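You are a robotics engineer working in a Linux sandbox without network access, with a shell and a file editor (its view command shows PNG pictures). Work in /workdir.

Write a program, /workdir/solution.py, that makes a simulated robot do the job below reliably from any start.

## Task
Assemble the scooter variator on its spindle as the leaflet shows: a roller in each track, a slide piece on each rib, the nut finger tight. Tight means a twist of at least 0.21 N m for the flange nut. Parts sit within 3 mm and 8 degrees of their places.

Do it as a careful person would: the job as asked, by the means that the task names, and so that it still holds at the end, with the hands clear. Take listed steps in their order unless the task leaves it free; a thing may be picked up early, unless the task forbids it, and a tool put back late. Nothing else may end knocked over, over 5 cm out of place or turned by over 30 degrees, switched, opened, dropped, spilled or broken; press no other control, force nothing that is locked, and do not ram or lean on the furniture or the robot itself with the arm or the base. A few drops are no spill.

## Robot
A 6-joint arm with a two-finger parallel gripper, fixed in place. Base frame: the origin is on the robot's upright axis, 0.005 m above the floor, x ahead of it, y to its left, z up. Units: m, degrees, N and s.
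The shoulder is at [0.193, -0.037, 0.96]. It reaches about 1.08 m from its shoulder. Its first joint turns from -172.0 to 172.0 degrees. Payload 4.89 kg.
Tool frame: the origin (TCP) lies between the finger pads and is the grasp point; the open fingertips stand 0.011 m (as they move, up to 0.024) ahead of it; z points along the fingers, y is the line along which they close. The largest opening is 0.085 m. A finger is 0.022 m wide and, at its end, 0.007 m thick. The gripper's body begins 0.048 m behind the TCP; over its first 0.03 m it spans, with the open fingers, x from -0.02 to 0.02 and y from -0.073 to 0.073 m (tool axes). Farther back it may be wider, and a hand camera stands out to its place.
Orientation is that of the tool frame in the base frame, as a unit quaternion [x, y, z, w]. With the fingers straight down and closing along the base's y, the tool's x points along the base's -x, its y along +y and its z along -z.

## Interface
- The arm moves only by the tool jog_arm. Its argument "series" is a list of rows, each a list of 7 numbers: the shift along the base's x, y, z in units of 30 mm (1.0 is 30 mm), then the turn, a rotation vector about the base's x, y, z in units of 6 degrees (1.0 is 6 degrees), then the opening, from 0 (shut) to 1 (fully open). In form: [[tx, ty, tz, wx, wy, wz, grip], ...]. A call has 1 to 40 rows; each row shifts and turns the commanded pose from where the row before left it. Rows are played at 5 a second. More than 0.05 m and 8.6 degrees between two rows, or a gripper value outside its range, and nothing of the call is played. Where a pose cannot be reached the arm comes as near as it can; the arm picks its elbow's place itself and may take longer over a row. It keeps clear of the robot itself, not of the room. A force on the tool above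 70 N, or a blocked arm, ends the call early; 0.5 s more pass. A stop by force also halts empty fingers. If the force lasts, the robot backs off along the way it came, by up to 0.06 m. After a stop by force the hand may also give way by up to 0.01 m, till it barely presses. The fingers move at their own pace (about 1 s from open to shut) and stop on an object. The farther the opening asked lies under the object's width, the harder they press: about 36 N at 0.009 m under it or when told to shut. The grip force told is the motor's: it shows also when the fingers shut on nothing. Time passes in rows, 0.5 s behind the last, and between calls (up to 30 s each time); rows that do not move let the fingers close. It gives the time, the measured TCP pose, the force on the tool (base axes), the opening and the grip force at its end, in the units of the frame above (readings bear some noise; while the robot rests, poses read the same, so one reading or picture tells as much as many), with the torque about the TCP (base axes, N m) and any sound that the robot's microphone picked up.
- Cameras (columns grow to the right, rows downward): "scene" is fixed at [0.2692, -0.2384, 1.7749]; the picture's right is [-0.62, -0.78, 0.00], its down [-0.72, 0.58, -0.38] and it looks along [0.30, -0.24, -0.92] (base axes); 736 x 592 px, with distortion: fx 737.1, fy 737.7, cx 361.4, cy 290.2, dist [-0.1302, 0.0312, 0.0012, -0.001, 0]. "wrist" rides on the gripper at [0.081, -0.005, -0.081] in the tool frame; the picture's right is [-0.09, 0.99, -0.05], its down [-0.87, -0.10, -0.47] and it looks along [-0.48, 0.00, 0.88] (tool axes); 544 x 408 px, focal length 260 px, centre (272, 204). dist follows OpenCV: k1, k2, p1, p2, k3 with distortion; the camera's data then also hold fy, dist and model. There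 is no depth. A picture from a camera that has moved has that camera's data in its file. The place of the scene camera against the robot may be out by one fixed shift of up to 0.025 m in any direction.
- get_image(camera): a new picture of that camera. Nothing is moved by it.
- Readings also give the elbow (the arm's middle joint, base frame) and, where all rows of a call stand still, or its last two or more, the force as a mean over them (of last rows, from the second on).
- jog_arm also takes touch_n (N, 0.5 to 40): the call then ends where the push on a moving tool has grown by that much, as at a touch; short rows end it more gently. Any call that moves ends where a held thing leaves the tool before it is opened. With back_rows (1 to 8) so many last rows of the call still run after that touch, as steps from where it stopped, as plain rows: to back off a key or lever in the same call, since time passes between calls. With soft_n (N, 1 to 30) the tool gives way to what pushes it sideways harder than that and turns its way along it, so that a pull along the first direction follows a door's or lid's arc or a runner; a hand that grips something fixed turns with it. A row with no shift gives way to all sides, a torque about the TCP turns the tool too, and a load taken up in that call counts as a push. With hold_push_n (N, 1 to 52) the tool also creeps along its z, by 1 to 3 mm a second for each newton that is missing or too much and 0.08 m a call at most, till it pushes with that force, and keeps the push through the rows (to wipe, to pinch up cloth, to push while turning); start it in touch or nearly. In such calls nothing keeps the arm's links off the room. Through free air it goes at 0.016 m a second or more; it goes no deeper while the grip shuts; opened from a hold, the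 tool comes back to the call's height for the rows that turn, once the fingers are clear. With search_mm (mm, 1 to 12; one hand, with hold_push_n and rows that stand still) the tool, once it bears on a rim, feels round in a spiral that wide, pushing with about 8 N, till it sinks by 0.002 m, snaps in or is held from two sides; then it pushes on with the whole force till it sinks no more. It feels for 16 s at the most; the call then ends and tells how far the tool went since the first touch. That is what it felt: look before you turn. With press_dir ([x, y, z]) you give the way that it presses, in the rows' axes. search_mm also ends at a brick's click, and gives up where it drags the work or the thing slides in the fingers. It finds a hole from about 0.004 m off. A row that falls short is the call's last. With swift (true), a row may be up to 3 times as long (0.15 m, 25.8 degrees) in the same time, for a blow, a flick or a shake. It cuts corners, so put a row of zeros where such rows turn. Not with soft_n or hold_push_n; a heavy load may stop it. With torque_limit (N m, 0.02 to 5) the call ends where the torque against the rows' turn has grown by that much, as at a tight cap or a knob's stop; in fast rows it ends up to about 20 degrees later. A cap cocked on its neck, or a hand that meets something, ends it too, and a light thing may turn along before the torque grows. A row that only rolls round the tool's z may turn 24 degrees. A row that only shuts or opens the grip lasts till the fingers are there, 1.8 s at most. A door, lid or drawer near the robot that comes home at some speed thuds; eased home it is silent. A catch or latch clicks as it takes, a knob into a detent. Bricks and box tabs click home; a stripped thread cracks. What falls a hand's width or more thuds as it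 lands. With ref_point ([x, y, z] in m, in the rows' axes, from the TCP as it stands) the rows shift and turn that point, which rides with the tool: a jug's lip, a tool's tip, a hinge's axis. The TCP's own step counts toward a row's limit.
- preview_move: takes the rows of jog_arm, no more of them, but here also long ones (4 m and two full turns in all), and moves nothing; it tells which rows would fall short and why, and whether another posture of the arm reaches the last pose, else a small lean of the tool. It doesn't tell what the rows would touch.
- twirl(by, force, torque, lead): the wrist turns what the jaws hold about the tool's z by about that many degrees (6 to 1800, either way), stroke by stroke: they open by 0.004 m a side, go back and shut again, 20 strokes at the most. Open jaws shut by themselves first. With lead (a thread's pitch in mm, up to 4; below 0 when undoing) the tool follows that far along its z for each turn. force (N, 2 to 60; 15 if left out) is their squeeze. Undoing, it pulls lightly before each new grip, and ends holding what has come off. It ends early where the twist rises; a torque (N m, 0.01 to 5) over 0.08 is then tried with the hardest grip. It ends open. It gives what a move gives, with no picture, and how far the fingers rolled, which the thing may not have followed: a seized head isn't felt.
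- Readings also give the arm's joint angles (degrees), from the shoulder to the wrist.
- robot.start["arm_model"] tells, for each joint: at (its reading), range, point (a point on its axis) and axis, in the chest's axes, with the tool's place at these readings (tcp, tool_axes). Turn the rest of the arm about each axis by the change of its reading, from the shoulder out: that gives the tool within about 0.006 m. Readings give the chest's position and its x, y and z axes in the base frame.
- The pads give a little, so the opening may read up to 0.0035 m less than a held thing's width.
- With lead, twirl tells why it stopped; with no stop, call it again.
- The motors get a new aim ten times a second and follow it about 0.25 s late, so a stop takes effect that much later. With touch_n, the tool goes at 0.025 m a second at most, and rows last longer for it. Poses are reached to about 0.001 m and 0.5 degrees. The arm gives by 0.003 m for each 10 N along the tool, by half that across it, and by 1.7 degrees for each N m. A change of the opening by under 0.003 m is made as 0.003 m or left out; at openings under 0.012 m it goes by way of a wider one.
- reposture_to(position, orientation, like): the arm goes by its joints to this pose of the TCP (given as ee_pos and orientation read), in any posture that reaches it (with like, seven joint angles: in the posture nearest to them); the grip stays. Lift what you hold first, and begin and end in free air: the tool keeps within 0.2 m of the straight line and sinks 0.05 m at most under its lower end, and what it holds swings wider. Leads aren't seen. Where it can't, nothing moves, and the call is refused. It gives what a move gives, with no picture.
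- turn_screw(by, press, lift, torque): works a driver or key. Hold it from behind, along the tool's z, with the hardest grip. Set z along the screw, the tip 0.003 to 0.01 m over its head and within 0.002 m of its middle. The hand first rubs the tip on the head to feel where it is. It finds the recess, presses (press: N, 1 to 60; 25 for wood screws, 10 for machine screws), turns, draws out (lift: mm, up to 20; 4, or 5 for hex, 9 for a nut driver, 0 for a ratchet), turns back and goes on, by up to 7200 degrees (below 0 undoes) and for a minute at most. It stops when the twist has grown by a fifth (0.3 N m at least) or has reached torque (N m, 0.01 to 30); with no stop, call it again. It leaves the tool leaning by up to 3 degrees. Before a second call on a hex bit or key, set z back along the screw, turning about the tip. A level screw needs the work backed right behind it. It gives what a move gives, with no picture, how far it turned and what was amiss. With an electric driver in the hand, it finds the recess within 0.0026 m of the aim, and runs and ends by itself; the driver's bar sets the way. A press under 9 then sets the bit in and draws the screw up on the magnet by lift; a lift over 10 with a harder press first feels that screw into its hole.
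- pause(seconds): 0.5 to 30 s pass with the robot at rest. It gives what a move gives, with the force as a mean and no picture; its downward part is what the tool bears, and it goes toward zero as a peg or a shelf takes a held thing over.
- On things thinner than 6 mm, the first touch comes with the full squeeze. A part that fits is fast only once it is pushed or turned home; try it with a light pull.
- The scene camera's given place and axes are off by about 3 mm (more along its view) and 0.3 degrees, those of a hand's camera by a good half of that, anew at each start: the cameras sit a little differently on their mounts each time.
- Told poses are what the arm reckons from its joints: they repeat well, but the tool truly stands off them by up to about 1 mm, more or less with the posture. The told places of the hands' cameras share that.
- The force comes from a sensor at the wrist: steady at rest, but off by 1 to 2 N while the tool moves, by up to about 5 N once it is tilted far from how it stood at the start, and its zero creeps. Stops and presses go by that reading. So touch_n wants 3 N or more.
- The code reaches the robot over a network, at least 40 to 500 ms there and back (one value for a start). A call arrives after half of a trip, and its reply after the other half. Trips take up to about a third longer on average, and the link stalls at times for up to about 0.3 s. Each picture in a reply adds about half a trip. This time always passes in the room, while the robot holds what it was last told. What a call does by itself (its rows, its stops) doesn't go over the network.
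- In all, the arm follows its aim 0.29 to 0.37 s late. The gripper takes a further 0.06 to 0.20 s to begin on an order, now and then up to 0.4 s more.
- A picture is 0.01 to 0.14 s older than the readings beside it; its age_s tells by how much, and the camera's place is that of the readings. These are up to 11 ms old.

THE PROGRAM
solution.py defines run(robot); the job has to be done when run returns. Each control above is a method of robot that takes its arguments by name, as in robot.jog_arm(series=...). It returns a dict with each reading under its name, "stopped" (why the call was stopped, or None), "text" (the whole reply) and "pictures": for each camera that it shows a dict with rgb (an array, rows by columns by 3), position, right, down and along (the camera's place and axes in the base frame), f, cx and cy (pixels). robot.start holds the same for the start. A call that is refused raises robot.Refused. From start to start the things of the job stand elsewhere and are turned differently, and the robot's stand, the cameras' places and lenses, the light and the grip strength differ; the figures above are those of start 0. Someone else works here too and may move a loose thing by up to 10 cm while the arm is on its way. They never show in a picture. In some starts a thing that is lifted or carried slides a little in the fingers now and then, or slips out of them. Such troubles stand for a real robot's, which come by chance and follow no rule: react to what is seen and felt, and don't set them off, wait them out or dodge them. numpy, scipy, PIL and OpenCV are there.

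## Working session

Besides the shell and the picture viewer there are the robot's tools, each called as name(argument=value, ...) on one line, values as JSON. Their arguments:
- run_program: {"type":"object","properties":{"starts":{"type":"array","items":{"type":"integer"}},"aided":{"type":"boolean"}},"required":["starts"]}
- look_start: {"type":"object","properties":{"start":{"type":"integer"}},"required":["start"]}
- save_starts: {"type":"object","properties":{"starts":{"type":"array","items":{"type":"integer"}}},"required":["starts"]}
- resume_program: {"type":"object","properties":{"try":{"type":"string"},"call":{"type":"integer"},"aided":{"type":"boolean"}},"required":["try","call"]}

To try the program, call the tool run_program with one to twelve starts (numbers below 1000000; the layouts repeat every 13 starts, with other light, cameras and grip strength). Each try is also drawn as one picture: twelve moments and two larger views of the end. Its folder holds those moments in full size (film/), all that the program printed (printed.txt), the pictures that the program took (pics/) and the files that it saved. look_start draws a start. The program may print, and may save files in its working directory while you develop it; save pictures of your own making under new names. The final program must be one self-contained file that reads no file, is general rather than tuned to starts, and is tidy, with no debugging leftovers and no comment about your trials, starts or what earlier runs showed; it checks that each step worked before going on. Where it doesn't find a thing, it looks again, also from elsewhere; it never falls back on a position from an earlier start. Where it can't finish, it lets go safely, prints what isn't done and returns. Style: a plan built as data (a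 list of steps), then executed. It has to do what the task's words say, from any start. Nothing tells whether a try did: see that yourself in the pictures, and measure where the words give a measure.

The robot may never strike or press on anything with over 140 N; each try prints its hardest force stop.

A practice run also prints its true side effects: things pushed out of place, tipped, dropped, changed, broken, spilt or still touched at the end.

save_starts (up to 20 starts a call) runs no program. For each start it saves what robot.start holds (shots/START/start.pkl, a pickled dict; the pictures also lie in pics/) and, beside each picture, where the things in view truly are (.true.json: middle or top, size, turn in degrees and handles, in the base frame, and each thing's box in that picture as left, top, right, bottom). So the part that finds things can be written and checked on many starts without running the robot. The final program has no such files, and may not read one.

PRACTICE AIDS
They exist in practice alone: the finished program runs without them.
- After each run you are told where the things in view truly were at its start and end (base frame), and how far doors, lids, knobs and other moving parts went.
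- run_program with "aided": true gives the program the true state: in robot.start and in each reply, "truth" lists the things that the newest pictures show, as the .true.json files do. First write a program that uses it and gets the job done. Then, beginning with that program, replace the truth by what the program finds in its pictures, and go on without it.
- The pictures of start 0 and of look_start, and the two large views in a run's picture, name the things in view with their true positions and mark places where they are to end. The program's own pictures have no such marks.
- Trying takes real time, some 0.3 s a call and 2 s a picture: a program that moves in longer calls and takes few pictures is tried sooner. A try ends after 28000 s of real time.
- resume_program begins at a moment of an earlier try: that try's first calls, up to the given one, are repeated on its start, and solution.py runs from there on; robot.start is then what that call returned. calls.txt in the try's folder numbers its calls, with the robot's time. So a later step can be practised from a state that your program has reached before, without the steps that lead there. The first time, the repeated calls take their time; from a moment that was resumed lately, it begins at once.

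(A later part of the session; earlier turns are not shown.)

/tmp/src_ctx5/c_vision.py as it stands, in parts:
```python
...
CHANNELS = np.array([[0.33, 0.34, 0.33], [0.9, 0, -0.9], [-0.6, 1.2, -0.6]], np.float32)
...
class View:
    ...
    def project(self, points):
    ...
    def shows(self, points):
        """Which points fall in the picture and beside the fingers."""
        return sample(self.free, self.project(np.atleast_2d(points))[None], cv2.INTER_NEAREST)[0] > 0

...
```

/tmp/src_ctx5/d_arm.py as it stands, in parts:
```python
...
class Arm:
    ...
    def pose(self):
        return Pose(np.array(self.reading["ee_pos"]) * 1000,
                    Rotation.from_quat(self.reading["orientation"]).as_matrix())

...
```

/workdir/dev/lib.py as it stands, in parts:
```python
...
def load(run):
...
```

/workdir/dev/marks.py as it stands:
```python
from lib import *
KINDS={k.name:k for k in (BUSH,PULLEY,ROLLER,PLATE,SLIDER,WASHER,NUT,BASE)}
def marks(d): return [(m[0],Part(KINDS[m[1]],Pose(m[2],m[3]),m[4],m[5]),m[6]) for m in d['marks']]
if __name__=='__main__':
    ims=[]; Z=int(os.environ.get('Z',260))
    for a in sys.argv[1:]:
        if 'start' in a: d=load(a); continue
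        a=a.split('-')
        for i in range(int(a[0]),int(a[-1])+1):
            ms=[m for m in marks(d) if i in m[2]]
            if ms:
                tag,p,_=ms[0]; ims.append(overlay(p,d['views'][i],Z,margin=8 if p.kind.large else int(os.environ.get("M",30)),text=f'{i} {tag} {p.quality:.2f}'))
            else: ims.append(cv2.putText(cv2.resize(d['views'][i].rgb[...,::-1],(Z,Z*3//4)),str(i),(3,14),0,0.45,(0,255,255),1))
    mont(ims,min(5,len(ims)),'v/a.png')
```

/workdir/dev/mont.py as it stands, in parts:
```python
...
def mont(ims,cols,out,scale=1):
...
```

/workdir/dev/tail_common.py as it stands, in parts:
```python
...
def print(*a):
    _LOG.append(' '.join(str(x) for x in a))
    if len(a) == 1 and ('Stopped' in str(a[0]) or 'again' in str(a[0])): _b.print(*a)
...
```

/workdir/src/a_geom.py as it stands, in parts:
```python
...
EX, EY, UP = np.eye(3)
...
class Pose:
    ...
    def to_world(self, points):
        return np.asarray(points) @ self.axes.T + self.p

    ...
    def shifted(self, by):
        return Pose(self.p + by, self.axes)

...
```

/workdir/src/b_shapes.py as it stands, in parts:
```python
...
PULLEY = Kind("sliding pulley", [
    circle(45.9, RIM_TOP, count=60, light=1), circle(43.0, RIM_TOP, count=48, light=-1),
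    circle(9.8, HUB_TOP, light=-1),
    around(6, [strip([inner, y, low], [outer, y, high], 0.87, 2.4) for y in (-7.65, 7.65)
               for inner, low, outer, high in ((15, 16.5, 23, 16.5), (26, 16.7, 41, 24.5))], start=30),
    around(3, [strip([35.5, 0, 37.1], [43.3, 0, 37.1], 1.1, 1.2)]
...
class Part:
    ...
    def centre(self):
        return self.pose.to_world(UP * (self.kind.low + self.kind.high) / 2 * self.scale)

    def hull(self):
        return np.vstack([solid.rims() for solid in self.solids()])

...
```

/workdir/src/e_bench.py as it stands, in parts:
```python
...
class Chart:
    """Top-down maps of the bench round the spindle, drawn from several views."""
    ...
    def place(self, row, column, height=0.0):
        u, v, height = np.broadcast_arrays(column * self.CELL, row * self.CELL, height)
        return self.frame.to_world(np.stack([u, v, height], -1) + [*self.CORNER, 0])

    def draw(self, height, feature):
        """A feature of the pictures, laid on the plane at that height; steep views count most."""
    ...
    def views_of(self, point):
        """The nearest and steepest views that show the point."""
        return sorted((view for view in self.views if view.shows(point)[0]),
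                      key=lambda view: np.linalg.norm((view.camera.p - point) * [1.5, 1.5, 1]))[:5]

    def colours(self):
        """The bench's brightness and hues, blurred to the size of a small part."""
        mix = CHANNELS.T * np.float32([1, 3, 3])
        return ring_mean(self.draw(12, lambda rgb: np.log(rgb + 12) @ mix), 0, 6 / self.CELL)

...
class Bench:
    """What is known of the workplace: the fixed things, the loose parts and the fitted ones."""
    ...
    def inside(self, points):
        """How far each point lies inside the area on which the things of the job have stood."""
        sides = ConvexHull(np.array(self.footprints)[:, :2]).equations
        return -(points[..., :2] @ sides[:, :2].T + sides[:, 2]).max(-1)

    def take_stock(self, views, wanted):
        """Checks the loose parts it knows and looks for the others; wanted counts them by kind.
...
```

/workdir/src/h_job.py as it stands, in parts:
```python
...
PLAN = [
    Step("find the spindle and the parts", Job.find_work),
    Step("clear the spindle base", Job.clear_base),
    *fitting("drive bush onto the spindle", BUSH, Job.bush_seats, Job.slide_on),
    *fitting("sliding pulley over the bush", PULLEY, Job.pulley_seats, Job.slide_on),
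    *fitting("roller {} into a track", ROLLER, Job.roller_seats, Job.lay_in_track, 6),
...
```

```bash
cd /workdir && grep -n "confirm OK  plate" runs/024_start30/log.txt; awk '/confirm OK  plate/{f=1} f' runs/024_start30/log.txt | grep -v "^     " | cut -c1-175
```

```text
100:  confirm OK  plate [97, 98] q 0.75 [-0.28  0.03  0.45] lean 0.4 r 0.2 z 71.5 t 665.1
  confirm OK  plate [97, 98] q 0.75 [-0.28  0.03  0.45] lean 0.4 r 0.2 z 71.5 t 665.1
inspect slide piece [99, 100, 101] q 0.82 moved [-0.87  0.97  0.47] foot 0.5 lean 0.2 tilt 0
  slot [ 0.01 -0.11 -0.2  -0.07] [99, 100, 101]
  slot [ 0.51 -0.19 -0.2  -0.08] [99, 100, 101, 102]
pick slide piece final True lean [ 0. -0.  0.] roll -55 open 18.1 tips 10.4
  left 0.8 width 10.1 view 103 q 0.68 before [ 0.34 -0.44 25.39] after [ 0.41  0.   25.39] dyaw -0.4
  in hand 104 [ 0.02 -0.    1.39] [-0.    2.74  0.06] q 0.20 0.65 px 1.7 open 10.1 SLID
  notch off [ 0.23 -0.1 ]
  bears, left 1.41 [-1.09  0.53  1.41] stopped in row 7: the force on
  confirm OK  piece [105, 106] q 0.74 [0.   0.78 0.61] lean 2.6 r 35.6 z 75.5 t 725.4
inspect slide piece [107, 108] q 0.91 moved [ 0.34  0.23 -0.12] foot 0.1 lean 1.3 tilt 1
  slot [-0.06 -0.19 -0.11 -0.  ] [107, 108]
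  slot [-0.06 -0.19 -0.15  0.52] [107, 108, 109]
pick slide piece final True lean [-0.  0.  0.] roll -77 open 18.1 tips 10.5
  left 0.5 width 10.1 view 110 q 0.65 before [ 0.83 -0.41 26.3 ] after [ 0.71 -0.04 26.3 ] dyaw -0.1
  in hand 111 [-0.37 -0.    0.07] [0.   0.72 0.02] q 0.45 0.56 px 0.5 open 10.1 
DROP again slide piece [-19.  16.   0.] 112
LOST None 771.1 [-15.19 -59.43 128.96]
slide piece 2 onto a rib: the part slipped out of the fingers; trying again
stock [('slide ', np.float64(0.41))] 4 of 4
  search seat again  piece [118, 119] q 0.44 [-33.44  17.81  80.37] tilt 4
  search seat again  piece [120, 121] q 0.40 [  0.79 -37.48  75.59] tilt 5
inspect slide piece [122, 123] q 0.89 moved [0.26 0.24 0.22] foot 0.2 lean 1.9 tilt 2
  slot [ 0.53 -0.1  -0.11 -0.  ] [122, 123]
pick slide piece final True lean [-0.  0.  0.] roll -80 open 18.1 tips 10.6
  left -0.1 width 10.1 view 124 q 0.51 before [-0.18 -0.13 25.73] after [-0.12 -0.   25.73] dyaw 0.7
  in hand 125 [-0.24  0.    0.15] [-0.01  3.31 -0.1 ] q 0.43 0.59 px 0.7 open 10.1 
  notch off [1.61 1.02]
  bears, left 6.44 [-1.84 -0.01  6.44] stopped in row 5: the force on
  bears, left 1.94 [1.52 0.87 1.94] stopped in row 4: the force on
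  confirm OK  piece [126, 127] q 0.83 [-1.26 -1.16  0.31] lean 3.3 r 37.0 z 75.2 t 866.9
  search seat again  piece [128, 129] q 0.42 [-33.26  17.95  78.9 ] tilt 3
inspect slide piece [130, 131] q 0.29 moved [-4.75  2.36  2.5 ] foot 5.2 lean 0.9 tilt 1
slide piece 3 onto a rib: the slide piece is not where it was seen; trying again
stock [('slide ', np.float64(0.36))] 3 of 3
  search seat again  piece [138, 139] q 0.41 [-33.75  17.05  79.44] tilt 3
inspect slide piece [140, 141] q 0.57 moved [-10.29  -3.55   1.15] foot 73.8 lean 15.6 tilt 106
  slot [ 0.    0.01 -0.   -0.  ] [140, 141]
pick slide piece final False lean [ 7. -2.  0.] roll -7 open 26.8 tips 78.7
  left -0.0 width 15.8 view 142 q 0.35 before [ 0.65 -0.57 23.93] after [ 0.71 -0.36 23.89] dyaw -3.0
  set down [ 45.   120.     5.04] left 7.2 lean [10. -0.  0.] drop 6.5
inspect slide piece [143, 144] q 0.84 moved [-3.79  0.62  3.87] foot 0.4 lean 1.1 tilt 1
  slot [ 0.   -0.1  -0.11 -0.  ] [143, 144]
  slot [ 0.   -0.1  -0.1   0.43] [143, 144, 145]
pick slide piece final True lean [-0.  0.  0.] roll 24 open 18.1 tips 10.5
  left 0.8 width 10.1 view 146 q 0.42 before [ 0.23  0.27 26.41] after [ 0.57 -0.   26.41] dyaw 0.5
   STOP stopped in row 19: the held thing left the tool; the commanded pose is now the measured one 989.6
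LOST stopped in row 19: the held thing left the tool; the commanded pose is now the measured one 989.6 [ 36.21 107.28  79.86]
slide piece 3 onto a rib: the part slipped out of the fingers; trying again
stock [] 3 of 3
inspect slide piece [153, 154] q 0.83 moved [ 0.27  0.75 -0.15] foot 6.4 lean 3.0 tilt 3
  slot [ 0.01 -0.11 -0.19  0.28] [153, 154]
pick slide piece final False lean [5. 8. 0.] roll -38 open 23.6 tips 12.6
  left 0.2 width 15.5 view 155 q 0.00 before [ 6.46 -0.12 24.33] after [ 6.46  0.   24.33] dyaw 0.0
  set down [ 45.   120.     8.39] left 1.6 lean [9. 5. 0.] drop 0.9
inspect slide piece [156, 157] q 0.77 moved [-0.03 -0.72  0.26] foot 0.2 lean 0.4 tilt 0
  slot [ 0.43 -0.13 -0.11 -0.  ] [156, 157]
pick slide piece final True lean [0. 0. 0.] roll 67 open 18.1 tips 10.3
  left 0.2 width 10.1 view 158 q 0.55 before [ 0.23  0.1  26.02] after [ 0.03  0.   26.02] dyaw 0.5
  in hand 159 [-0.25 -0.01  0.72] [ 0.   -1.42 -0.15] q 0.31 0.44 px 0.4 open 10.1 
  notch off [1.34 0.34]
  bears, left 5.85 [-1.33 -0.13  5.85] stopped in row 6: the force on
  bears, left 0.75 [1.08 0.54 0.75] stopped in row 5: the force on
  confirm OK  piece [160, 161] q 0.74 [0.18 0.8  0.73] lean 1.9 r 37.1 z 75.6 t 1114.8
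inspect thrust washer [162, 163] q 0.67 moved [ 0.15 -0.01 -0.17] foot 10.7 lean 7.8 tilt 8
  bedded [ 0.    0.   -0.49] 2.1 [53.53  2.13 13.41]
pick thrust washer final True lean [0. 0. 0.] roll -2 open 34.3 tips 13.3
  left 0.6 width 25.9 view 164 q 0.52 before [ 0.07 -0.68 23.57] after [ 0.11  0.01 23.58] dyaw -0.1
  in hand 165 [-0.98  0.03  1.4 ] [-0.    0.64 -0.03] q 0.63 0.68 px 0.3 open 25.9 
DROP again thrust washer [0. 0. 0.] 166
LOST None 1148.6 [ -0.56   3.93 139.46]
thrust washer onto the spindle: the part slipped out of the fingers; trying again
stock [('thrust', np.float64(0.53))] 2 of 2
inspect thrust washer [172, 173] q 0.30 moved [11.48  3.61 -0.45] foot 5.4 lean 1.6 tilt 88
thrust washer onto the spindle: the thrust washer is not where it was seen; trying again
stock [('thrust', np.float64(0.34))] 2 of 2
  search seat again washer [180, 181] q 0.48 [ 0.38 -1.41 99.38] tilt 9
inspect thrust washer [182, 183] q 0.42 moved [ 7.33 -1.16  1.04] foot 1.2 lean 0.6 tilt 89
thrust washer onto the spindle: the thrust washer is not where it was seen; trying again
stock [('thrust', np.float64(0.36))] 2 of 2
  search seat again washer [190, 191] q 0.51 [ 0.8  -1.34 99.23] tilt 9
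inspect thrust washer [192, 193] q 0.50 moved [-0.15 -0.26 -0.25] foot 92.1 lean 25.3 tilt 155
  bedded [ 0.    0.   -1.45] 18.1 [-178.69   33.43   97.56]
pick thrust washer final True lean [0. 0. 0.] roll -0 open 33.5 tips 92.8
  left -4.9 width 24.8 view 194 q 0.25 before [ 0.39 -0.23 14.81] after [-0.36  0.01 14.81] dyaw -0.8
  in hand 195 [-0.44 -0.06 -0.7 ] [-0.   -3.11  1.31] q 0.27 0.61 px 1.7 open 24.8 SLID
thrust washer onto the spindle: the part has turned in the fingers; trying again
  set down [  30.   -120.      1.47] left -0.2 lean [-26.   8.   0.] drop 18.1
stock [] 2 of 2
inspect thrust washer [202, 203, 204, 205] q 0.52 moved [ 0.71 -1.23  0.45] foot -0.1 lean 2.3 tilt 178
  bedded [ 0.    0.   -0.45] 2.3 [-148.49  -84.34    1.49]
pick thrust washer final True lean [0. 0. 0.] roll 0 open 34.2 tips 0.8
  left -0.0 width 25.9 view 206 q 0.41 before [ 0.38 -0.68 23.2 ] after [-0.35  0.03 23.2 ] dyaw -0.0
  in hand 207 [-0.75  0.03  1.2 ] [0. 1. 0.] q 0.68 0.76 px 0.4 open 25.9 
  over [-0.08 -0.01 14.17] roll -0 lean [ 0.13 -0.17  0.  ]
  bears, left -0.13 [ 0.02 -0.11 -0.13] stopped in row 8: the force on
  confirm OK washer [208, 209] q 0.68 [-0.21 -0.2   0.08] lean 5.0 r 0.3 z 86.2 t 1367.6
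inspect flange nut [210, 211] q 0.70 moved [-0.19 -0.   -0.1 ] foot -0.2 lean 0.6 tilt 1
pick flange nut final True lean [-0. -0.  0.] roll 11 open 27.1 tips 4.8
  left 0.2 width 19.1 view 212 q 0.67 before [ 0.39  0.38 22.04] after [ 0.19  0.19 22.04] dyaw 0.2
  in hand 213 [ 0.12 -0.07 -0.47] [ 0.   -0.85 -0.36] q 0.65 0.68 px 0.4 open 19.1 
  over [ 0.   -0.05 11.39] roll 4 lean [-0.09  0.18  0.  ]
  bears, left 6.79 [-0.32  0.06  6.79] stopped in row 4: the force on
  twirl [0.1  0.45 2.59] None 1060.0 roll -156
  twirl [-0.2   0.15 -0.21] None 900.0 roll -155
  twirl [ 0.    0.25 -0.31] the twist at the wrist rose to the torque asked for 103.0 roll -25
   STOP stopped in row 7: the torque grew by the amount asked; the commanded pose is now the measured one 1552.8
  proof stopped in row 7: the torque grew by the amount asked; the commanded pose is now the measured one 0.0 [-0.06, -0.18, 0.05] turned -0.9 open 18.7
  confirm OK ge nut [214, 215] q 0.77 [ 0.02  0.1  -0.75] lean 1.8 r 0.2 z 86.9 t 1563.2
The variator is assembled and its nut is tight.
real 1252 s, cpu 231 s
```

```bash
cd /workdir && M=70 Z=300 python dev/marks.py 024_start30 105 106 126 127 141 160 161 180 190 215 2>&1 | tail -3; ls runs/024_start30 runs/024_start30/film | head -40
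```

```text
runs/024_start30:
calls.txt
film
film.png
log.txt
pics
printed.txt
solution.py
views.pkl

runs/024_start30/film:
00_0s.png
01_33s.png
02_105s.png
03_156s.png
04_247s.png
05_342s.png
06_530s.png
07_725s.png
08_922s.png
09_1077s.png
10_1337s.png
11_1567s.png
```

View /workdir/v/a.png

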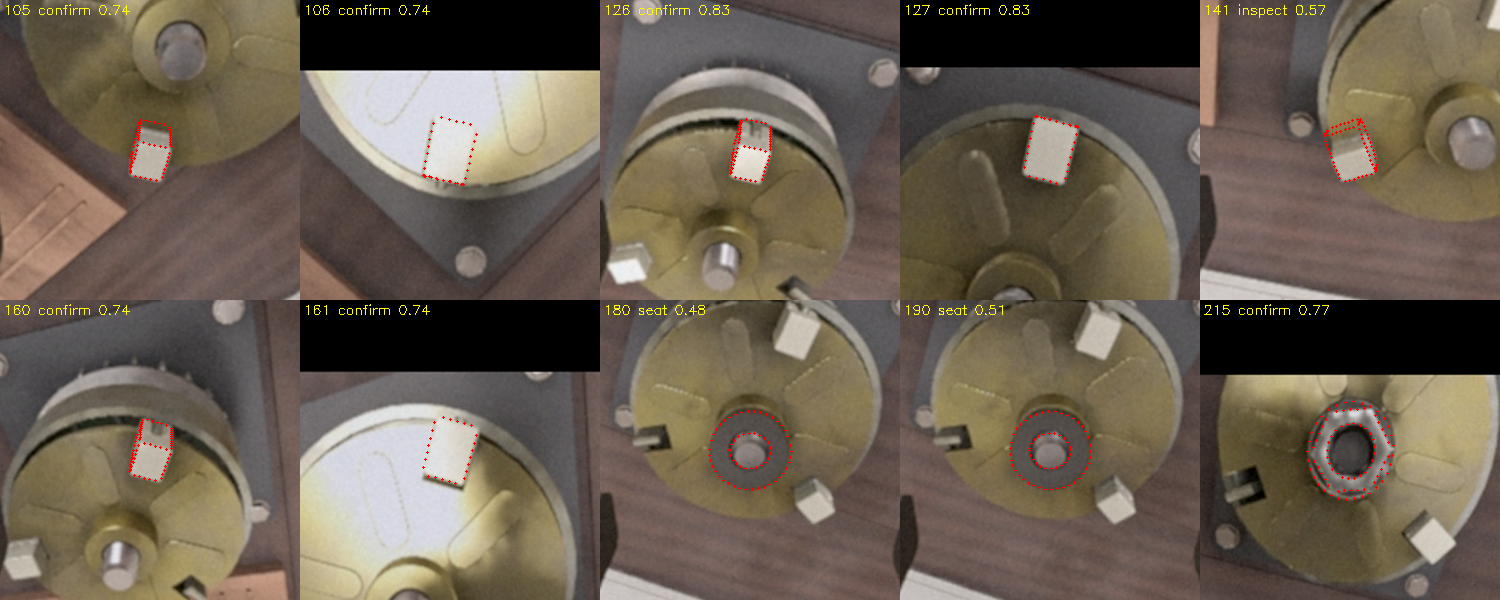

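```bash
cd /workdir/dev && cat t_true.py t_again.py; python t_true.py 024_start30 slide 112-117 2>&1 | tail
```

```text
from marks import *
# t_true.py RUN name idx... : crops round the true place, with the best fit there
ims=[]; Z=int(os.environ.get('Z',220))
args=sys.argv[1:]
for run,name,ix in zip(args[::3],args[1::3],args[2::3]):
    d=load(run); a,b=map(int,ix.split('-')); V=d['views'][a:b+1]; k=next(k for n,k in KINDS.items() if name in n)
    t=next(x for v in V for x in v.truth if name in x['name']); c=np.array(t['centre'])*1000
    be=Bench(d['base'],d['views'][:10]); V=[v for v in V if v.shows(c)[0]]
    p=be.recognise(k,c,V,6); print(run,be.frame.to_local(c),t['size'],'fit',p.centre()-c,'tilt %.0f q %.2f'%(p.pose.tilt,p.quality))
    for v in (V+V)[:6]: ims.append(overlay(p,v,Z,margin=12,text=f'{v.index} {rate(p,[v]):.2f}'))
mont(ims,6,'/workdir/v/a.png')
# t_again.py RUN name a-b ... : replays a later survey with that part missing
from marks import *
import lib
args=sys.argv[1:]
W=Counter(s.arguments[0] for s in PLAN if s.arguments)
for run,name,ix in zip(args[::3],args[1::3],args[2::3]):
    d=load(run); a,b=map(int,ix.split('-')); V=d['views'][a:b+1]; k=next(k for n,k in KINDS.items() if name in n)
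    be=Bench(d['base'],d['views'][:10]); be.take_stock(d['views'][:10],W)
    log=open(f'/workdir/runs/{run}/log.txt').read().split('\n'); oks=[l for l in log if 'confirm' in l]
    for (tag,p,idx),l in zip([m for m in marks(d) if m[0]=='confirm'],oks):
        if idx[0]<a and 'OK' in l: be.fitted.append(p)
    for tag,p,idx in marks(d):
        if tag=='pick' and idx[0]<a: be.loose=[x for x in be.loose if not(x.kind is p.kind and apart(x.centre(),p.centre())<10)]
    want={kk:n-len(be.mounted(kk)) for kk,n in W.items()}; out=[]
    lib._cand=lambda s,p,bonus,doubt,least: out.append((p.quality+bonus,p.kind.name[-6:],s.frame.to_local(p.centre()).round(),'q %.2f b %.2f tilt %.0f'%(p.quality,bonus,p.pose.tilt))) if p.quality>0.4 else 0
    before=list(be.loose); t=time.time(); be.take_stock(V,want); lib._cand=lambda *a:0
    tr=[be.frame.to_local(np.array(x['centre'])*1000).round() for v in V[:] for x in v.truth or [] if name in x['name']][:1]
    print(run,'true',tr,'new',[(p.kind.name[-6:],be.frame.to_local(p.centre()).round(),round(float(p.quality),2)) for p in be.loose if p not in before],len(be.loose),sum(want.values()),'%.0fs'%(time.time()-t))
    for o in sorted(out,key=lambda o:-o[0])[:5]: print('    ',*o[1:])
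024_start30 [-184.88 -184.66    5.56] [0.012, 0.01, 0.017] fit [-0.03  0.65  0.47] tilt 88 q 0.74
```

```bash
cd /workdir/dev && python t_again.py 024_start30 slide 112-117 2>&1 | tail; cat > t_x.py <<'E'
from marks import *
d=load('024_start30'); V=d['views'][112:118]; be=Bench(d['base'],d['views'][:10]); be.take_stock(d['views'][:10],Counter(s.arguments[0] for s in PLAN if s.arguments))
p=be.frame.to_world([-184.88,-184.66,5.56])
print([(v.index,v.shows(p)[0],v.project(p)) for v in V], be.inside(p))
ch=Chart(be.frame,V); im=ch.draw(5,lambda r:r)
cnt=sum(np.float32(v.shows(ch.place(*np.indices(ch.SIZE[::-1]))[::4,::4].reshape(-1,3)[:30000])) for v in V).reshape(125,190)
cnt=cv2.resize(cnt,ch.SIZE,interpolation=cv2.INTER_NEAREST)
im=im*np.where(cnt[...,None]<2,[1.5,.7,.7],1)
cv2.imwrite('../v/a.png',cv2.resize(np.uint8(np.clip(im,0,255))[::-1,:,::-1],None,fx=1.5,fy=1.5))
E
python t_x.py
```

```text
stock [] 14 of 14
stock [('slide ', np.float64(0.41))] 4 of 4
024_start30 true [array([-185., -185.,    6.])] new [(' piece', array([-58.,  48.,  11.]), 0.41)] 4 4 19s
      piece [106. -22.   5.] q 0.42 b 0.25 tilt 90
      piece [-58.  48.  11.] q 0.41 b 0.25 tilt 6
      piece [33. 25. 66.] q 0.55 b 0.00 tilt 84
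      piece [-10. -39.  78.] q 0.43 b 0.00 tilt 97
stock [] 14 of 14
[(112, np.False_, array([766.27, 113.69])), (113, np.False_, array([ 990.46, -124.18])), (114, np.False_, array([ 677.74, -113.17])), (115, np.False_, array([560.38, 109.67])), (116, np.True_, array([366.29, 105.45])), (117, np.False_, array([ 403.29, -103.06]))] -63.39664945405036
```

View /workdir/v/a.png

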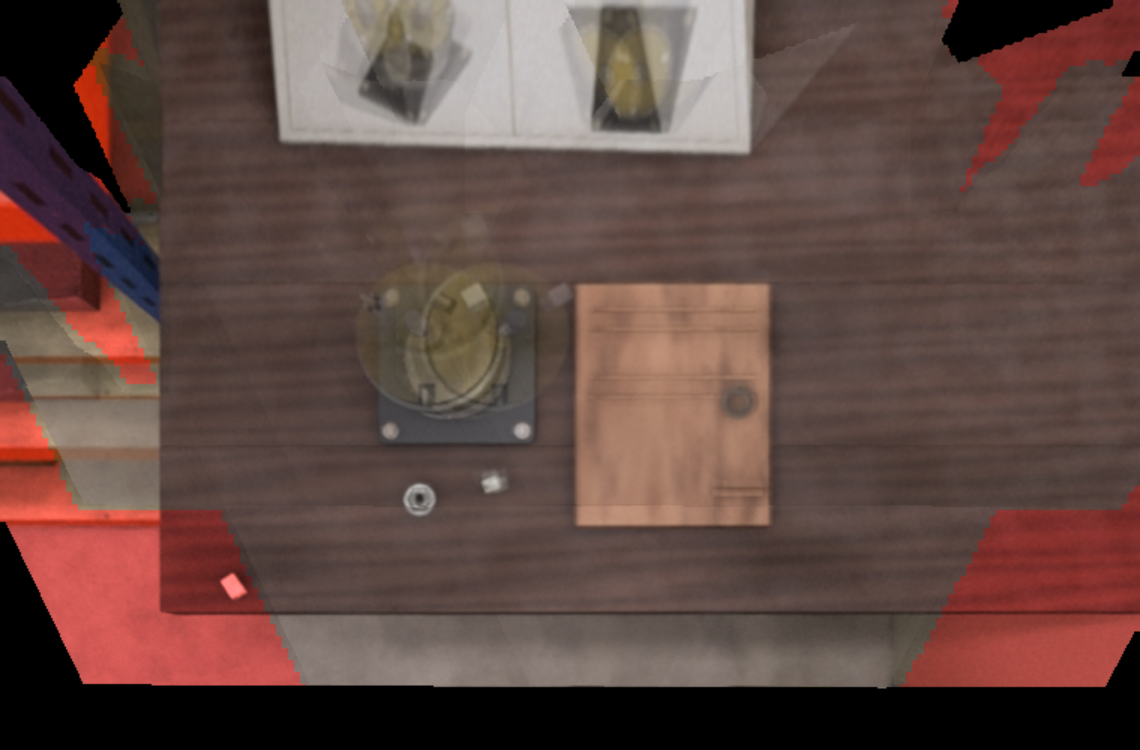

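```bash
cd /workdir && awk '/DROP again thrust/{f=1} f' runs/024_start27/log.txt | grep -v "^     " | cut -c1-175 | head -50; echo ======; grep -v "^     " runs/024_start38/log.txt | cut -c1-175 | awk '/DROP again sliding|inspect sliding/{f=1} f' | head -24;  echo ...; grep -v "^     " runs/024_start38/log.txt | cut -c1-175 | tail -52 | head -34
```

```text
DROP again thrust washer [-0.  0.  0.] 145
LOST None 888.8 [ -2.6    4.81 131.12]
thrust washer onto the spindle: the part slipped out of the fingers; trying again
stock [('thrust', np.float64(0.56))] 2 of 2
inspect thrust washer [151, 152] q 0.51 moved [-11.41  -1.44  -2.93] foot -2.4 lean 0.1 tilt 90
pick thrust washer final False lean [0. 0. 0.] roll 27 open 23.9 tips 20.3
  width 14.8 for 18.9, left -0.7
thrust washer onto the spindle: the fingers did not close on the part as planned; trying again
stock [('thrust', np.float64(0.53))] 2 of 2
inspect thrust washer [159, 160] q 0.34 moved [11.13 -4.53 -2.34] foot 3.3 lean 0.6 tilt 89
thrust washer onto the spindle: the thrust washer is not where it was seen; trying again
stock [('thrust', np.float64(0.41))] 2 of 2
  search seat again washer [167, 168] q 0.00 [ 0.16  0.22 82.85] tilt 5
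inspect thrust washer [169, 170, 171] q 0.35 moved [ 1.6  -1.13 -0.6 ] foot 6.3 lean 13.1 tilt 13
thrust washer onto the spindle: the thrust washer is not where it was seen; trying again
stock [] 2 of 2
thrust washer onto the spindle: the thrust washer cannot be seen from anywhere; trying again
stock [] 2 of 2
thrust washer onto the spindle: the thrust washer cannot be seen from anywhere; trying again
stock [] 2 of 2
thrust washer onto the spindle: the thrust washer cannot be seen from anywhere; trying again
stock [] 2 of 2
thrust washer onto the spindle: the thrust washer cannot be seen from anywhere; trying again
stock [] 2 of 2
thrust washer onto the spindle: the thrust washer cannot be seen from anywhere; trying again
stock [] 2 of 2
thrust washer onto the spindle: the thrust washer cannot be seen from anywhere; trying again
Stopped: 10 attempts came to nothing
Not done: thrust washer onto the spindle; flange nut on and finger tight; take the hand clear
real 1112 s, cpu 319 s
======
inspect sliding pulley [25, 26] q 0.83 moved [ 0.2  -0.13 -0.06] foot 0.1 lean 0.2 tilt 0
pick sliding pulley final True lean [-0. -0.  0.] roll -2 open 35.1 tips 20.5
  left 0.1 width 26.5 view 27 q 0.81 before [ 0.08 -0.08 24.09] after [ 0.05  0.13 24.11] dyaw -0.0
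  in hand 28 [-0.11 -0.01  0.19] [ 0.   -0.03 -0.1 ] q 0.76 0.77 px 0.2 open 26.5 
  over [-0.07 -0.36 62.01] roll -59 lean [-0.29  0.09  0.  ]
  bears, left 32.61 [ 0.06 -0.23 32.61] stopped in row 15: the force o
   NOTE the tool went since the first touch [-0.0002, 0.003, -0.0065] 170.8
  search [-0.07  3.04 26.01] None
  in hand 29 [-0.24 -0.05 -0.21] [-0.   -4.03 -0.01] q 0.46 0.81 px 2.1 open 26.5 SLID
  bears, left 25.27 [-3.24  2.05 25.27] stopped in row 3: the force on
   NOTE the tool went since the first touch [-0.002, -0.0024, -0.0041] 184.2
   STOP stopped in row 3: it sank and bears again, or is held from two sides; the commanded pose is now the measured o 184.2
  search [-1.72  1.13 21.07] stopped in row 3: it sank and bears again, or is held from two sides; the commanded pose is now the measured one
  in hand 30 [-0.03 -0.01  0.23] [-0.    5.88 -0.05] q 0.31 0.76 px 3.3 open 26.5 SLID
  bears, left 20.51 [ 0.58 -0.31 20.51] stopped in row 3: the force on
   NOTE the tool went since the first touch [-0.0012, -0.0004, -0.0078] 190.2
   STOP stopped in row 3: it sank and bears again, or is held from two sides; the commanded pose is now the measured o 190.2
  search [-1.28 -1.06 12.71] stopped in row 3: it sank and bears again, or is held from two sides; the commanded pose is now the measured one
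  in hand 31 [ 0.26  0.02 -0.25] [0.   0.55 0.01] q 0.73 0.75 px 0.4 open 26.5 
  bears, left 12.71 [ 0.34 -1.55 12.71] stopped in row 2: the force on
   NOTE the tool went since the first touch [0.0002, 0.0005, -0.0126] 202.1
   STOP stopped in row 3: it sank and bears again, or is held from two sides; the commanded pose is now the measured o 202.1
  search [-0.58 -0.16  0.11] stopped in row 3: it sank and bears again, or is held from two sides; the commanded pose is now the measured one
  in hand 32 [ 0.26  0.05 -0.45] [0.   0.13 0.02] q 0.66 0.68 px 0.3 open 26.5 
...
true up sliding pulley [ 0.05 -0.35 -0.  ] -5.9
inspect roller [93, 94] q 0.87 moved [0.14 0.27 0.05] foot 0.1 lean 3.3 tilt 93
pick roller final True lean [-13. -15.   0.] roll 127 open 20.7 tips 4.2
  left 0.3 width 12.7 view 95 q 0.86 before [ 9.72  0.31 27.87] after [ 9.68  0.11 27.85] dyaw -0.7
  in hand 96 [-0.63  0.03  1.34] [0.   0.08 0.37] q 0.80 0.86 px 0.4 open 12.7 
  bears, left 1.04 [-0.35  1.04 -0.05] stopped in row 4: the force on
  confirm OK roller [97, 98] q 0.84 [-0.94  1.58  0.94] lean 2.6 r 21.8 z 57.6 t 630.5
inspect roller [99, 100] q 0.87 moved [-0.47 -0.3  -0.11] foot 6.1 lean 3.0 tilt 87
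pick roller final True lean [10.  0.  0.] roll 85 open 20.7 tips 13.8
  left 0.1 width 12.7 view 101 q 0.74 before [-9.31 -0.49 27.56] after [-8.97  0.   27.5 ] dyaw -0.4
   STOP stopped in row 7: the held thing left the tool; the commanded pose is now the measured one 649.4
LOST stopped in row 7: the held thing left the tool; the commanded pose is now the measured one 649.4 [ 39.5  -16.09 123.52]
roller 6 into a track: the part slipped out of the fingers; trying again
stock [('roller', np.float64(0.33))] 7 of 7
  search seat again roller [108, 109] q 0.13 [-11.69 -18.4   58.81] tilt 89
inspect roller [110, 111, 112, 113] q 0.35 moved [ 5.26  1.   -1.39] foot -0.9 lean 1.0 tilt 1
roller 6 into a track: the roller is not where it was seen; trying again
stock [('roller', np.float64(0.39))] 7 of 7
  search seat again roller [120, 121] q 0.16 [-11.63 -18.53  59.34] tilt 88
inspect roller [122, 123] q 0.21 moved [ 8.21 10.51 -1.62] foot 4.3 lean 0.5 tilt 91
roller 6 into a track: the roller is not where it was seen; trying again
stock [('roller', np.float64(0.32))] 7 of 7
  search seat again roller [130, 131] q 0.17 [-11.38 -17.81  58.83] tilt 90
inspect roller [132, 133] q 0.33 moved [-3.37  0.27 -0.03] foot -3.6 lean 8.0 tilt 82
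roller 6 into a track: the roller is not where it was seen; trying again
stock [('roller', np.float64(0.32))] 7 of 7
  search seat again roller [140, 141] q 0.15 [-11.28 -17.89  59.28] tilt 90
inspect roller [142, 143, 144, 145] q 0.29 moved [-12.03   0.04   0.27] foot -2.2 lean 0.6 tilt 91
roller 6 into a track: the roller is not where it was seen; trying again
stock [('roller', np.float64(0.33))] 7 of 7
  search seat again roller [152, 153] q 0.17 [-11.73 -18.39  58.49] tilt 88
inspect roller [154, 155, 156, 157] q 0.33 moved [ 6.37 -0.14 -0.02] foot -3.0 lean 0.3 tilt 90
roller 6 into a track: the roller is not where it was seen; trying again
stock [('roller', np.float64(0.32))] 7 of 7
```

```bash
cd /workdir/dev && cat > t_x.py <<'E'
from marks import *
ims=[]
for run,idx in (('024_start38',(103,104,105,107,108,109)),('024_start27',(146,147,148,149,167,168))):
    d=load(run); b=d['base']; p=Part(PULLEY,b.pose.shifted(UP*40),b.scale)
    for i in idx:
        v=d['views'][i]; u=v.project(p.hull()); c=(u.min(0)+u.max(0))/2; h=max(np.ptp(u,axis=0))/2+4; z=260/2/h
        im=cv2.warpAffine(np.ascontiguousarray(v.rgb[...,::-1]),np.array([[z,0,(h-c[0])*z],[0,z,(h-c[1])*z]]),(260,260),flags=cv2.INTER_CUBIC)
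        ims.append(cv2.putText(im,str(i),(3,14),0,0.45,(0,255,255),1))
mont(ims,6,'/workdir/v/a.png')
E
python t_x.py
```

```text
(no output)
```

View /workdir/v/a.png

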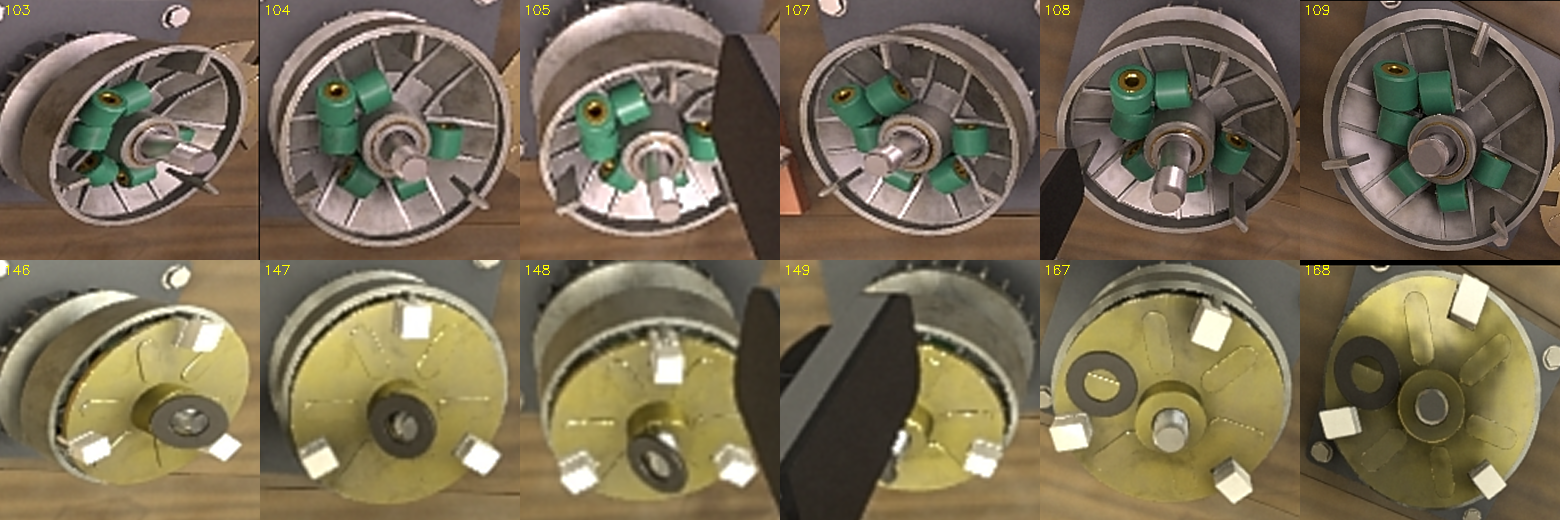

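```bash
cd /workdir/dev && cat t_rain.py | head -30; cat > t_tint.py <<'E'
from marks import *
import lib
W=Counter(s.arguments[0] for s in PLAN if s.arguments)
def tint(part, views):
    body = 0.75 * part.hull() + 0.25 * part.centre()
    return np.log(np.median(np.vstack([view.colours(body) for view in views]), 0) + 12) @ CHANNELS.T
out=[]
for run in sys.argv[1:]:
    d=load(run); be=Bench(d['base'],d['views'][:10]); be.take_stock(d['views'][:10],W); ch=Chart(be.frame,d['views'][:10])
    ref={k:np.median([tint(p,ch.views_of(p.centre())) for p in be.loose if p.kind is k],0) for k in W}
    for tag,p,idx in marks(d):
        if tag in('inspect','confirm') and not p.kind.large:
            V=[d['views'][i] for i in idx]; V=[v for v in V if v.shows(p.centre())[0]]
            if V: out.append((run,tag,p.kind.name,idx[0],p.quality,tint(p,V)-ref[p.kind],ref[p.kind]))
pickle.dump(out,open('/tmp/tint_%s.pkl'%sys.argv[1],'wb'))
E
(python t_tint.py $(cd ../runs; ls -d 017_* 019_*) > /dev/null &  python t_tint.py $(cd ../runs; ls -d 018_* 024_*) >/dev/null; wait)
python - <<'E'
import pickle,glob,numpy as np
np.set_printoptions(suppress=True,precision=2,linewidth=160)
o=[x for f in glob.glob('/tmp/tint_*.pkl') for x in pickle.load(open(f,'rb'))]
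for k in ('roller','slide piece','thrust washer','flange nut','drive bush'):
    for tag in ('inspect','confirm'):
        a=np.array([x[5] for x in o if x[2]==k and x[4]>0.56 and x[1]==tag])
        print(k,tag,len(a),'min',a.min(0),'max',a.max(0),'sd',a.std(0))
    r=np.array([x[6] for x in o if x[2]==k]); print('  ref',r.min(0),r.max(0))
    for x in [x for x in o if x[2]==k and x[4]<=0.56 and x[1]=='inspect'][:16]: print('    ',x[0],x[3],'%.2f'%x[4],x[5])
E
```

```text
from marks import *
class A: pass
ims=[]
for s in map(int,sys.argv[1:]):
    d=load(f'020_start{s}'); M=marks(d); V=d['views'][-2:]
    be=Bench(d['base'],d['views'][:10]); be.fitted=[m[1] for m in M if m[0]=='confirm'][-2:]
    job=Job.__new__(Job); job.bench=be; job.spindle=be.frame; job.follow_stack(V,span=20)
    arm=A(); arm.links=Links(start(s)); arm.mount=d['mount']; arm.aim=V[-1].tool; h=Handler(arm,be)
    be.footprints+=[m[1].centre() for m in M]
    t=time.time(); be.take_stock(V,Counter({ROLLER:6})); pu=be.fitted[-1]; print('start',s,'%.0fs'%(time.time()-t))
    e=PULLEY.edges; PULLEY.edges=e[:1]; ims.append(overlay([pu]+be.loose,V[-1],420,margin=2,text=str(s))); PULLEY.edges=e
    seats=job.roller_seats(); L=be.loose; F=list(be.fitted)
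    for p in L:
        out=''
        for full in (0,1):
            be.loose=[p]; be.fitted=F+[Part(ROLLER,x,be.scale) for x in seats if full and apart(x.p,p.pose.p)>16]
            t=time.time(); g=h.choose_grip(p)
            if g:
                f=g.tool.to_world(finger_points(g.opening)); lo=f[:,2].min()
                out+=' | cost %3.0f depth %4.1f open %.0f lean %.0f to %4.0f %.0fs'%(g.cost,p.centre()[2]-lo,g.opening,180-g.tool.tilt,wrap(bearing(-g.tool.axes[:,2])-bearing(p.pose.p-pu.pose.p)),time.time()-t)
            else: out+=' | none %.0fs'%(time.time()-t)
        c=pu.pose.to_local(p.centre())/be.scale
        print('  r %.1f a %4.0f z %.1f slant %2.0f q %.2f'%(np.hypot(*c[:2]),bearing(c),c[2],abs(90-p.pose.tilt),p.quality),out)
mont(ims,3,'/workdir/v/a.png')
roller inspect 190 min [-0.56 -0.17 -0.24] max [0.07 0.48 0.13] sd [0.13 0.1  0.07]
roller confirm 183 min [-0.58 -0.12 -0.22] max [-0.01  0.23  0.11] sd [0.11 0.08 0.05]
  ref [ 4.25 -0.33  0.4 ] [4.8  0.01 0.76]
     024_start38 45 0.25 [-0.37  0.62 -0.4 ]
     024_start38 110 0.35 [-0.54  0.48 -0.45]
     024_start38 122 0.21 [-0.04  0.23 -0.48]
     024_start38 132 0.33 [ 0.24  0.59 -0.4 ]
     024_start38 142 0.29 [-0.67 -0.4  -0.61]
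     024_start38 154 0.33 [-0.6  -0.37 -0.61]
     024_start38 166 0.28 [-0.46  0.25 -0.48]
     024_start38 176 0.27 [-0.39 -0.28 -0.59]
     024_start38 188 0.28 [-0.32 -0.38 -0.63]
     024_start38 200 0.14 [ 0.05  0.22 -0.49]
slide piece inspect 96 min [-0.53 -0.09 -0.04] max [0.25 0.19 0.08] sd [0.18 0.04 0.02]
slide piece confirm 53 min [-0.38 -0.17 -0.04] max [0.34 0.09 0.03] sd [0.16 0.04 0.02]
  ref [ 5.19  0.03 -0.06] [5.49 0.21 0.09]
     018_start22 99 0.50 [-0.36  0.06  0.01]
     024_start26 105 0.44 [-1.08  0.15  0.04]
     024_start30 130 0.29 [-0.96 -0.11 -0.05]
thrust washer inspect 23 min [-0.61 -0.07 -0.03] max [0.06 0.07 0.04] sd [0.17 0.04 0.02]
thrust washer confirm 16 min [-0.71 -0.09 -0.04] max [-0.17  0.03  0.04] sd [0.18 0.04 0.03]
  ref [ 4.2   0.08 -0.12] [4.76 0.41 0.13]
     024_start27 151 0.51 [-0.15 -0.04  0.02]
     024_start27 159 0.34 [-0.15  0.24  0.06]
     024_start27 169 0.35 [-0.17 -0.08 -0.  ]
     024_start30 172 0.30 [-0.53  0.02 -0.09]
     024_start30 182 0.42 [ 0.05  0.26 -0.04]
     024_start30 192 0.50 [-0.69 -0.01  0.03]
     024_start30 202 0.52 [-0.48 -0.03  0.01]
flange nut inspect 19 min [-0.67 -0.05 -0.02] max [0.16 0.09 0.03] sd [0.21 0.03 0.01]
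flange nut confirm 15 min [-0.42 -0.   -0.  ] max [0.13 0.12 0.04] sd [0.13 0.03 0.01]
  ref [ 4.67 -0.02 -0.1 ] [5.26 0.21 0.07]
     024_start26 163 0.42 [-0.62 -0.66 -0.08]
     024_start26 172 0.41 [-0.64 -0.66 -0.08]
     024_start33 177 0.25 [-0.85  0.09  0.03]
     019_start26 147 0.30 [-1.01  0.67  0.06]
     019_start26 155 0.18 [-0.62  1.21  0.02]
     019_start26 163 0.17 [-0.59  1.14 -0.01]
     019_start26 171 0.25 [-0.69  1.29  0.05]
     019_start26 179 0.16 [-1.08  0.41  0.06]
     019_start26 187 0.19 [-0.6   1.24  0.04]
     019_start26 195 0.11 [-0.72  1.21  0.02]
     019_start26 203 0.16 [-0.67  1.29  0.04]
drive bush inspect 28 min [-0.56 -0.19 -0.02] max [0.2  0.2  0.03] sd [0.21 0.1  0.01]
drive bush confirm 24 min [-0.17 -0.21 -0.01] max [0.44 0.07 0.07] sd [0.17 0.09 0.02]
  ref [ 4.15 -0.01 -0.13] [4.66 0.39 0.12]
     024_start27 24 0.37 [ 0.47 -0.21  0.02]
     024_start29 26 0.41 [0.2  0.03 0.04]
     017_start20 10 0.55 [-0.35  0.08  0.01]
     019_start27 19 0.26 [0.16 0.04 0.02]
     019_start27 27 0.46 [0.2  0.12 0.04]
     019_start27 30 0.29 [0.15 0.04 0.06]
     019_start27 38 0.23 [-0.24  0.05  0.06]
     019_start27 46 0.25 [-0.01  0.11  0.06]
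     019_start27 54 0.24 [-0.31  0.04  0.05]
     019_start27 62 0.23 [-0.31  1.46  0.35]
     019_start27 70 0.26 [-0.26  0.04  0.06]
     019_start29 22 0.34 [ 0.14 -0.02  0.04]
     019_start29 30 0.17 [-0.23  1.36 -0.05]
     019_start29 38 0.27 [0.17 0.01 0.05]
     019_start29 46 0.36 [0.19 0.01 0.04]
     019_start29 54 0.31 [-0.31  0.34  0.03]
```

```bash
cd /workdir && for r in runs/01[5-9]_* runs/02[0-4]_*; do awk -v R=$(basename $r) '/^pick/{k=$2" "$3} /^  over/{o=$0; n=0} /^  bears/{b=$0} /^  search \[/{print R,k,substr(b,1,44),"|",substr($0,1,32)}' $r/log.txt; done | cut -c1-140; grep -c "pick sliding pulley final True" runs/01[5-9]_*/log.txt runs/02[0-4]_*/log.txt | awk -F: '{s+=$2} END{print s}'
```

```text
017_start14 sliding pulley   bears, left 22.82 [ 0.51 -0.24 22.82] stop |   search [-1.09 -0.06  1.22] sto
017_start15 sliding pulley   bears, left 23.83 [-0.44  0.23 23.83] stop |   search [0.13 0.14 1.23] stoppe
017_start21 sliding pulley   bears, left 22.03 [ 0.29  0.23 22.03] stop |   search [-0.38 -0.78  0.33] sto
017_start23 drive bush   bears, left 54.47 [ 0.06  0.24 54.47] stop |   search [-1.14  0.24  0.87] sto
017_start23 sliding pulley   bears, left 31.31 [ 0.2   0.37 31.31] stop |   search [0.01 1.32 0.31] stoppe
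018_start18 sliding pulley   bears, left 24.10 [ 0.24  0.43 24.1 ] stop |   search [ 0.19 -0.25  2.1 ] sto
018_start20 sliding pulley   bears, left 23.16 [ 0.52 -0.14 23.16] stop |   search [-0.65 -0.09  0.66] sto
018_start22 sliding pulley   bears, left 11.84 [-0.18 -0.51 11.84] stop |   search [-0.56 -0.42  1.14] sto
018_start23 sliding pulley   bears, left 22.76 [ 0.14  0.22 22.76] stop |   search [0.26 0.96 1.36] stoppe
019_start26 sliding pulley   bears, left 22.84 [ 0.16 -0.49 22.84] stop |   search [-0.69  0.63  1.14] sto
020_start2 sliding pulley   bears, left 23.42 [ 0.94 -0.27 23.42] stop |   search [-0.45 -1.02  1.12] sto
020_start6 sliding pulley   bears, left 22.49 [-0.22 -0.21 22.49] stop |   search [0.44 0.6  0.29] stoppe
024_start29 sliding pulley   bears, left 23.07 [-0.24 -0.56 23.07] stop |   search [-1.12 -0.34  0.47] sto
024_start38 sliding pulley   bears, left 32.61 [ 0.06 -0.23 32.61] stop |   search [-0.07  3.04 26.01] Non
024_start38 sliding pulley   bears, left 25.27 [-3.24  2.05 25.27] stop |   search [-1.72  1.13 21.07] sto
024_start38 sliding pulley   bears, left 20.51 [ 0.58 -0.31 20.51] stop |   search [-1.28 -1.06 12.71] sto
024_start38 sliding pulley   bears, left 12.71 [ 0.34 -1.55 12.71] stop |   search [-0.58 -0.16  0.11] sto
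35
```

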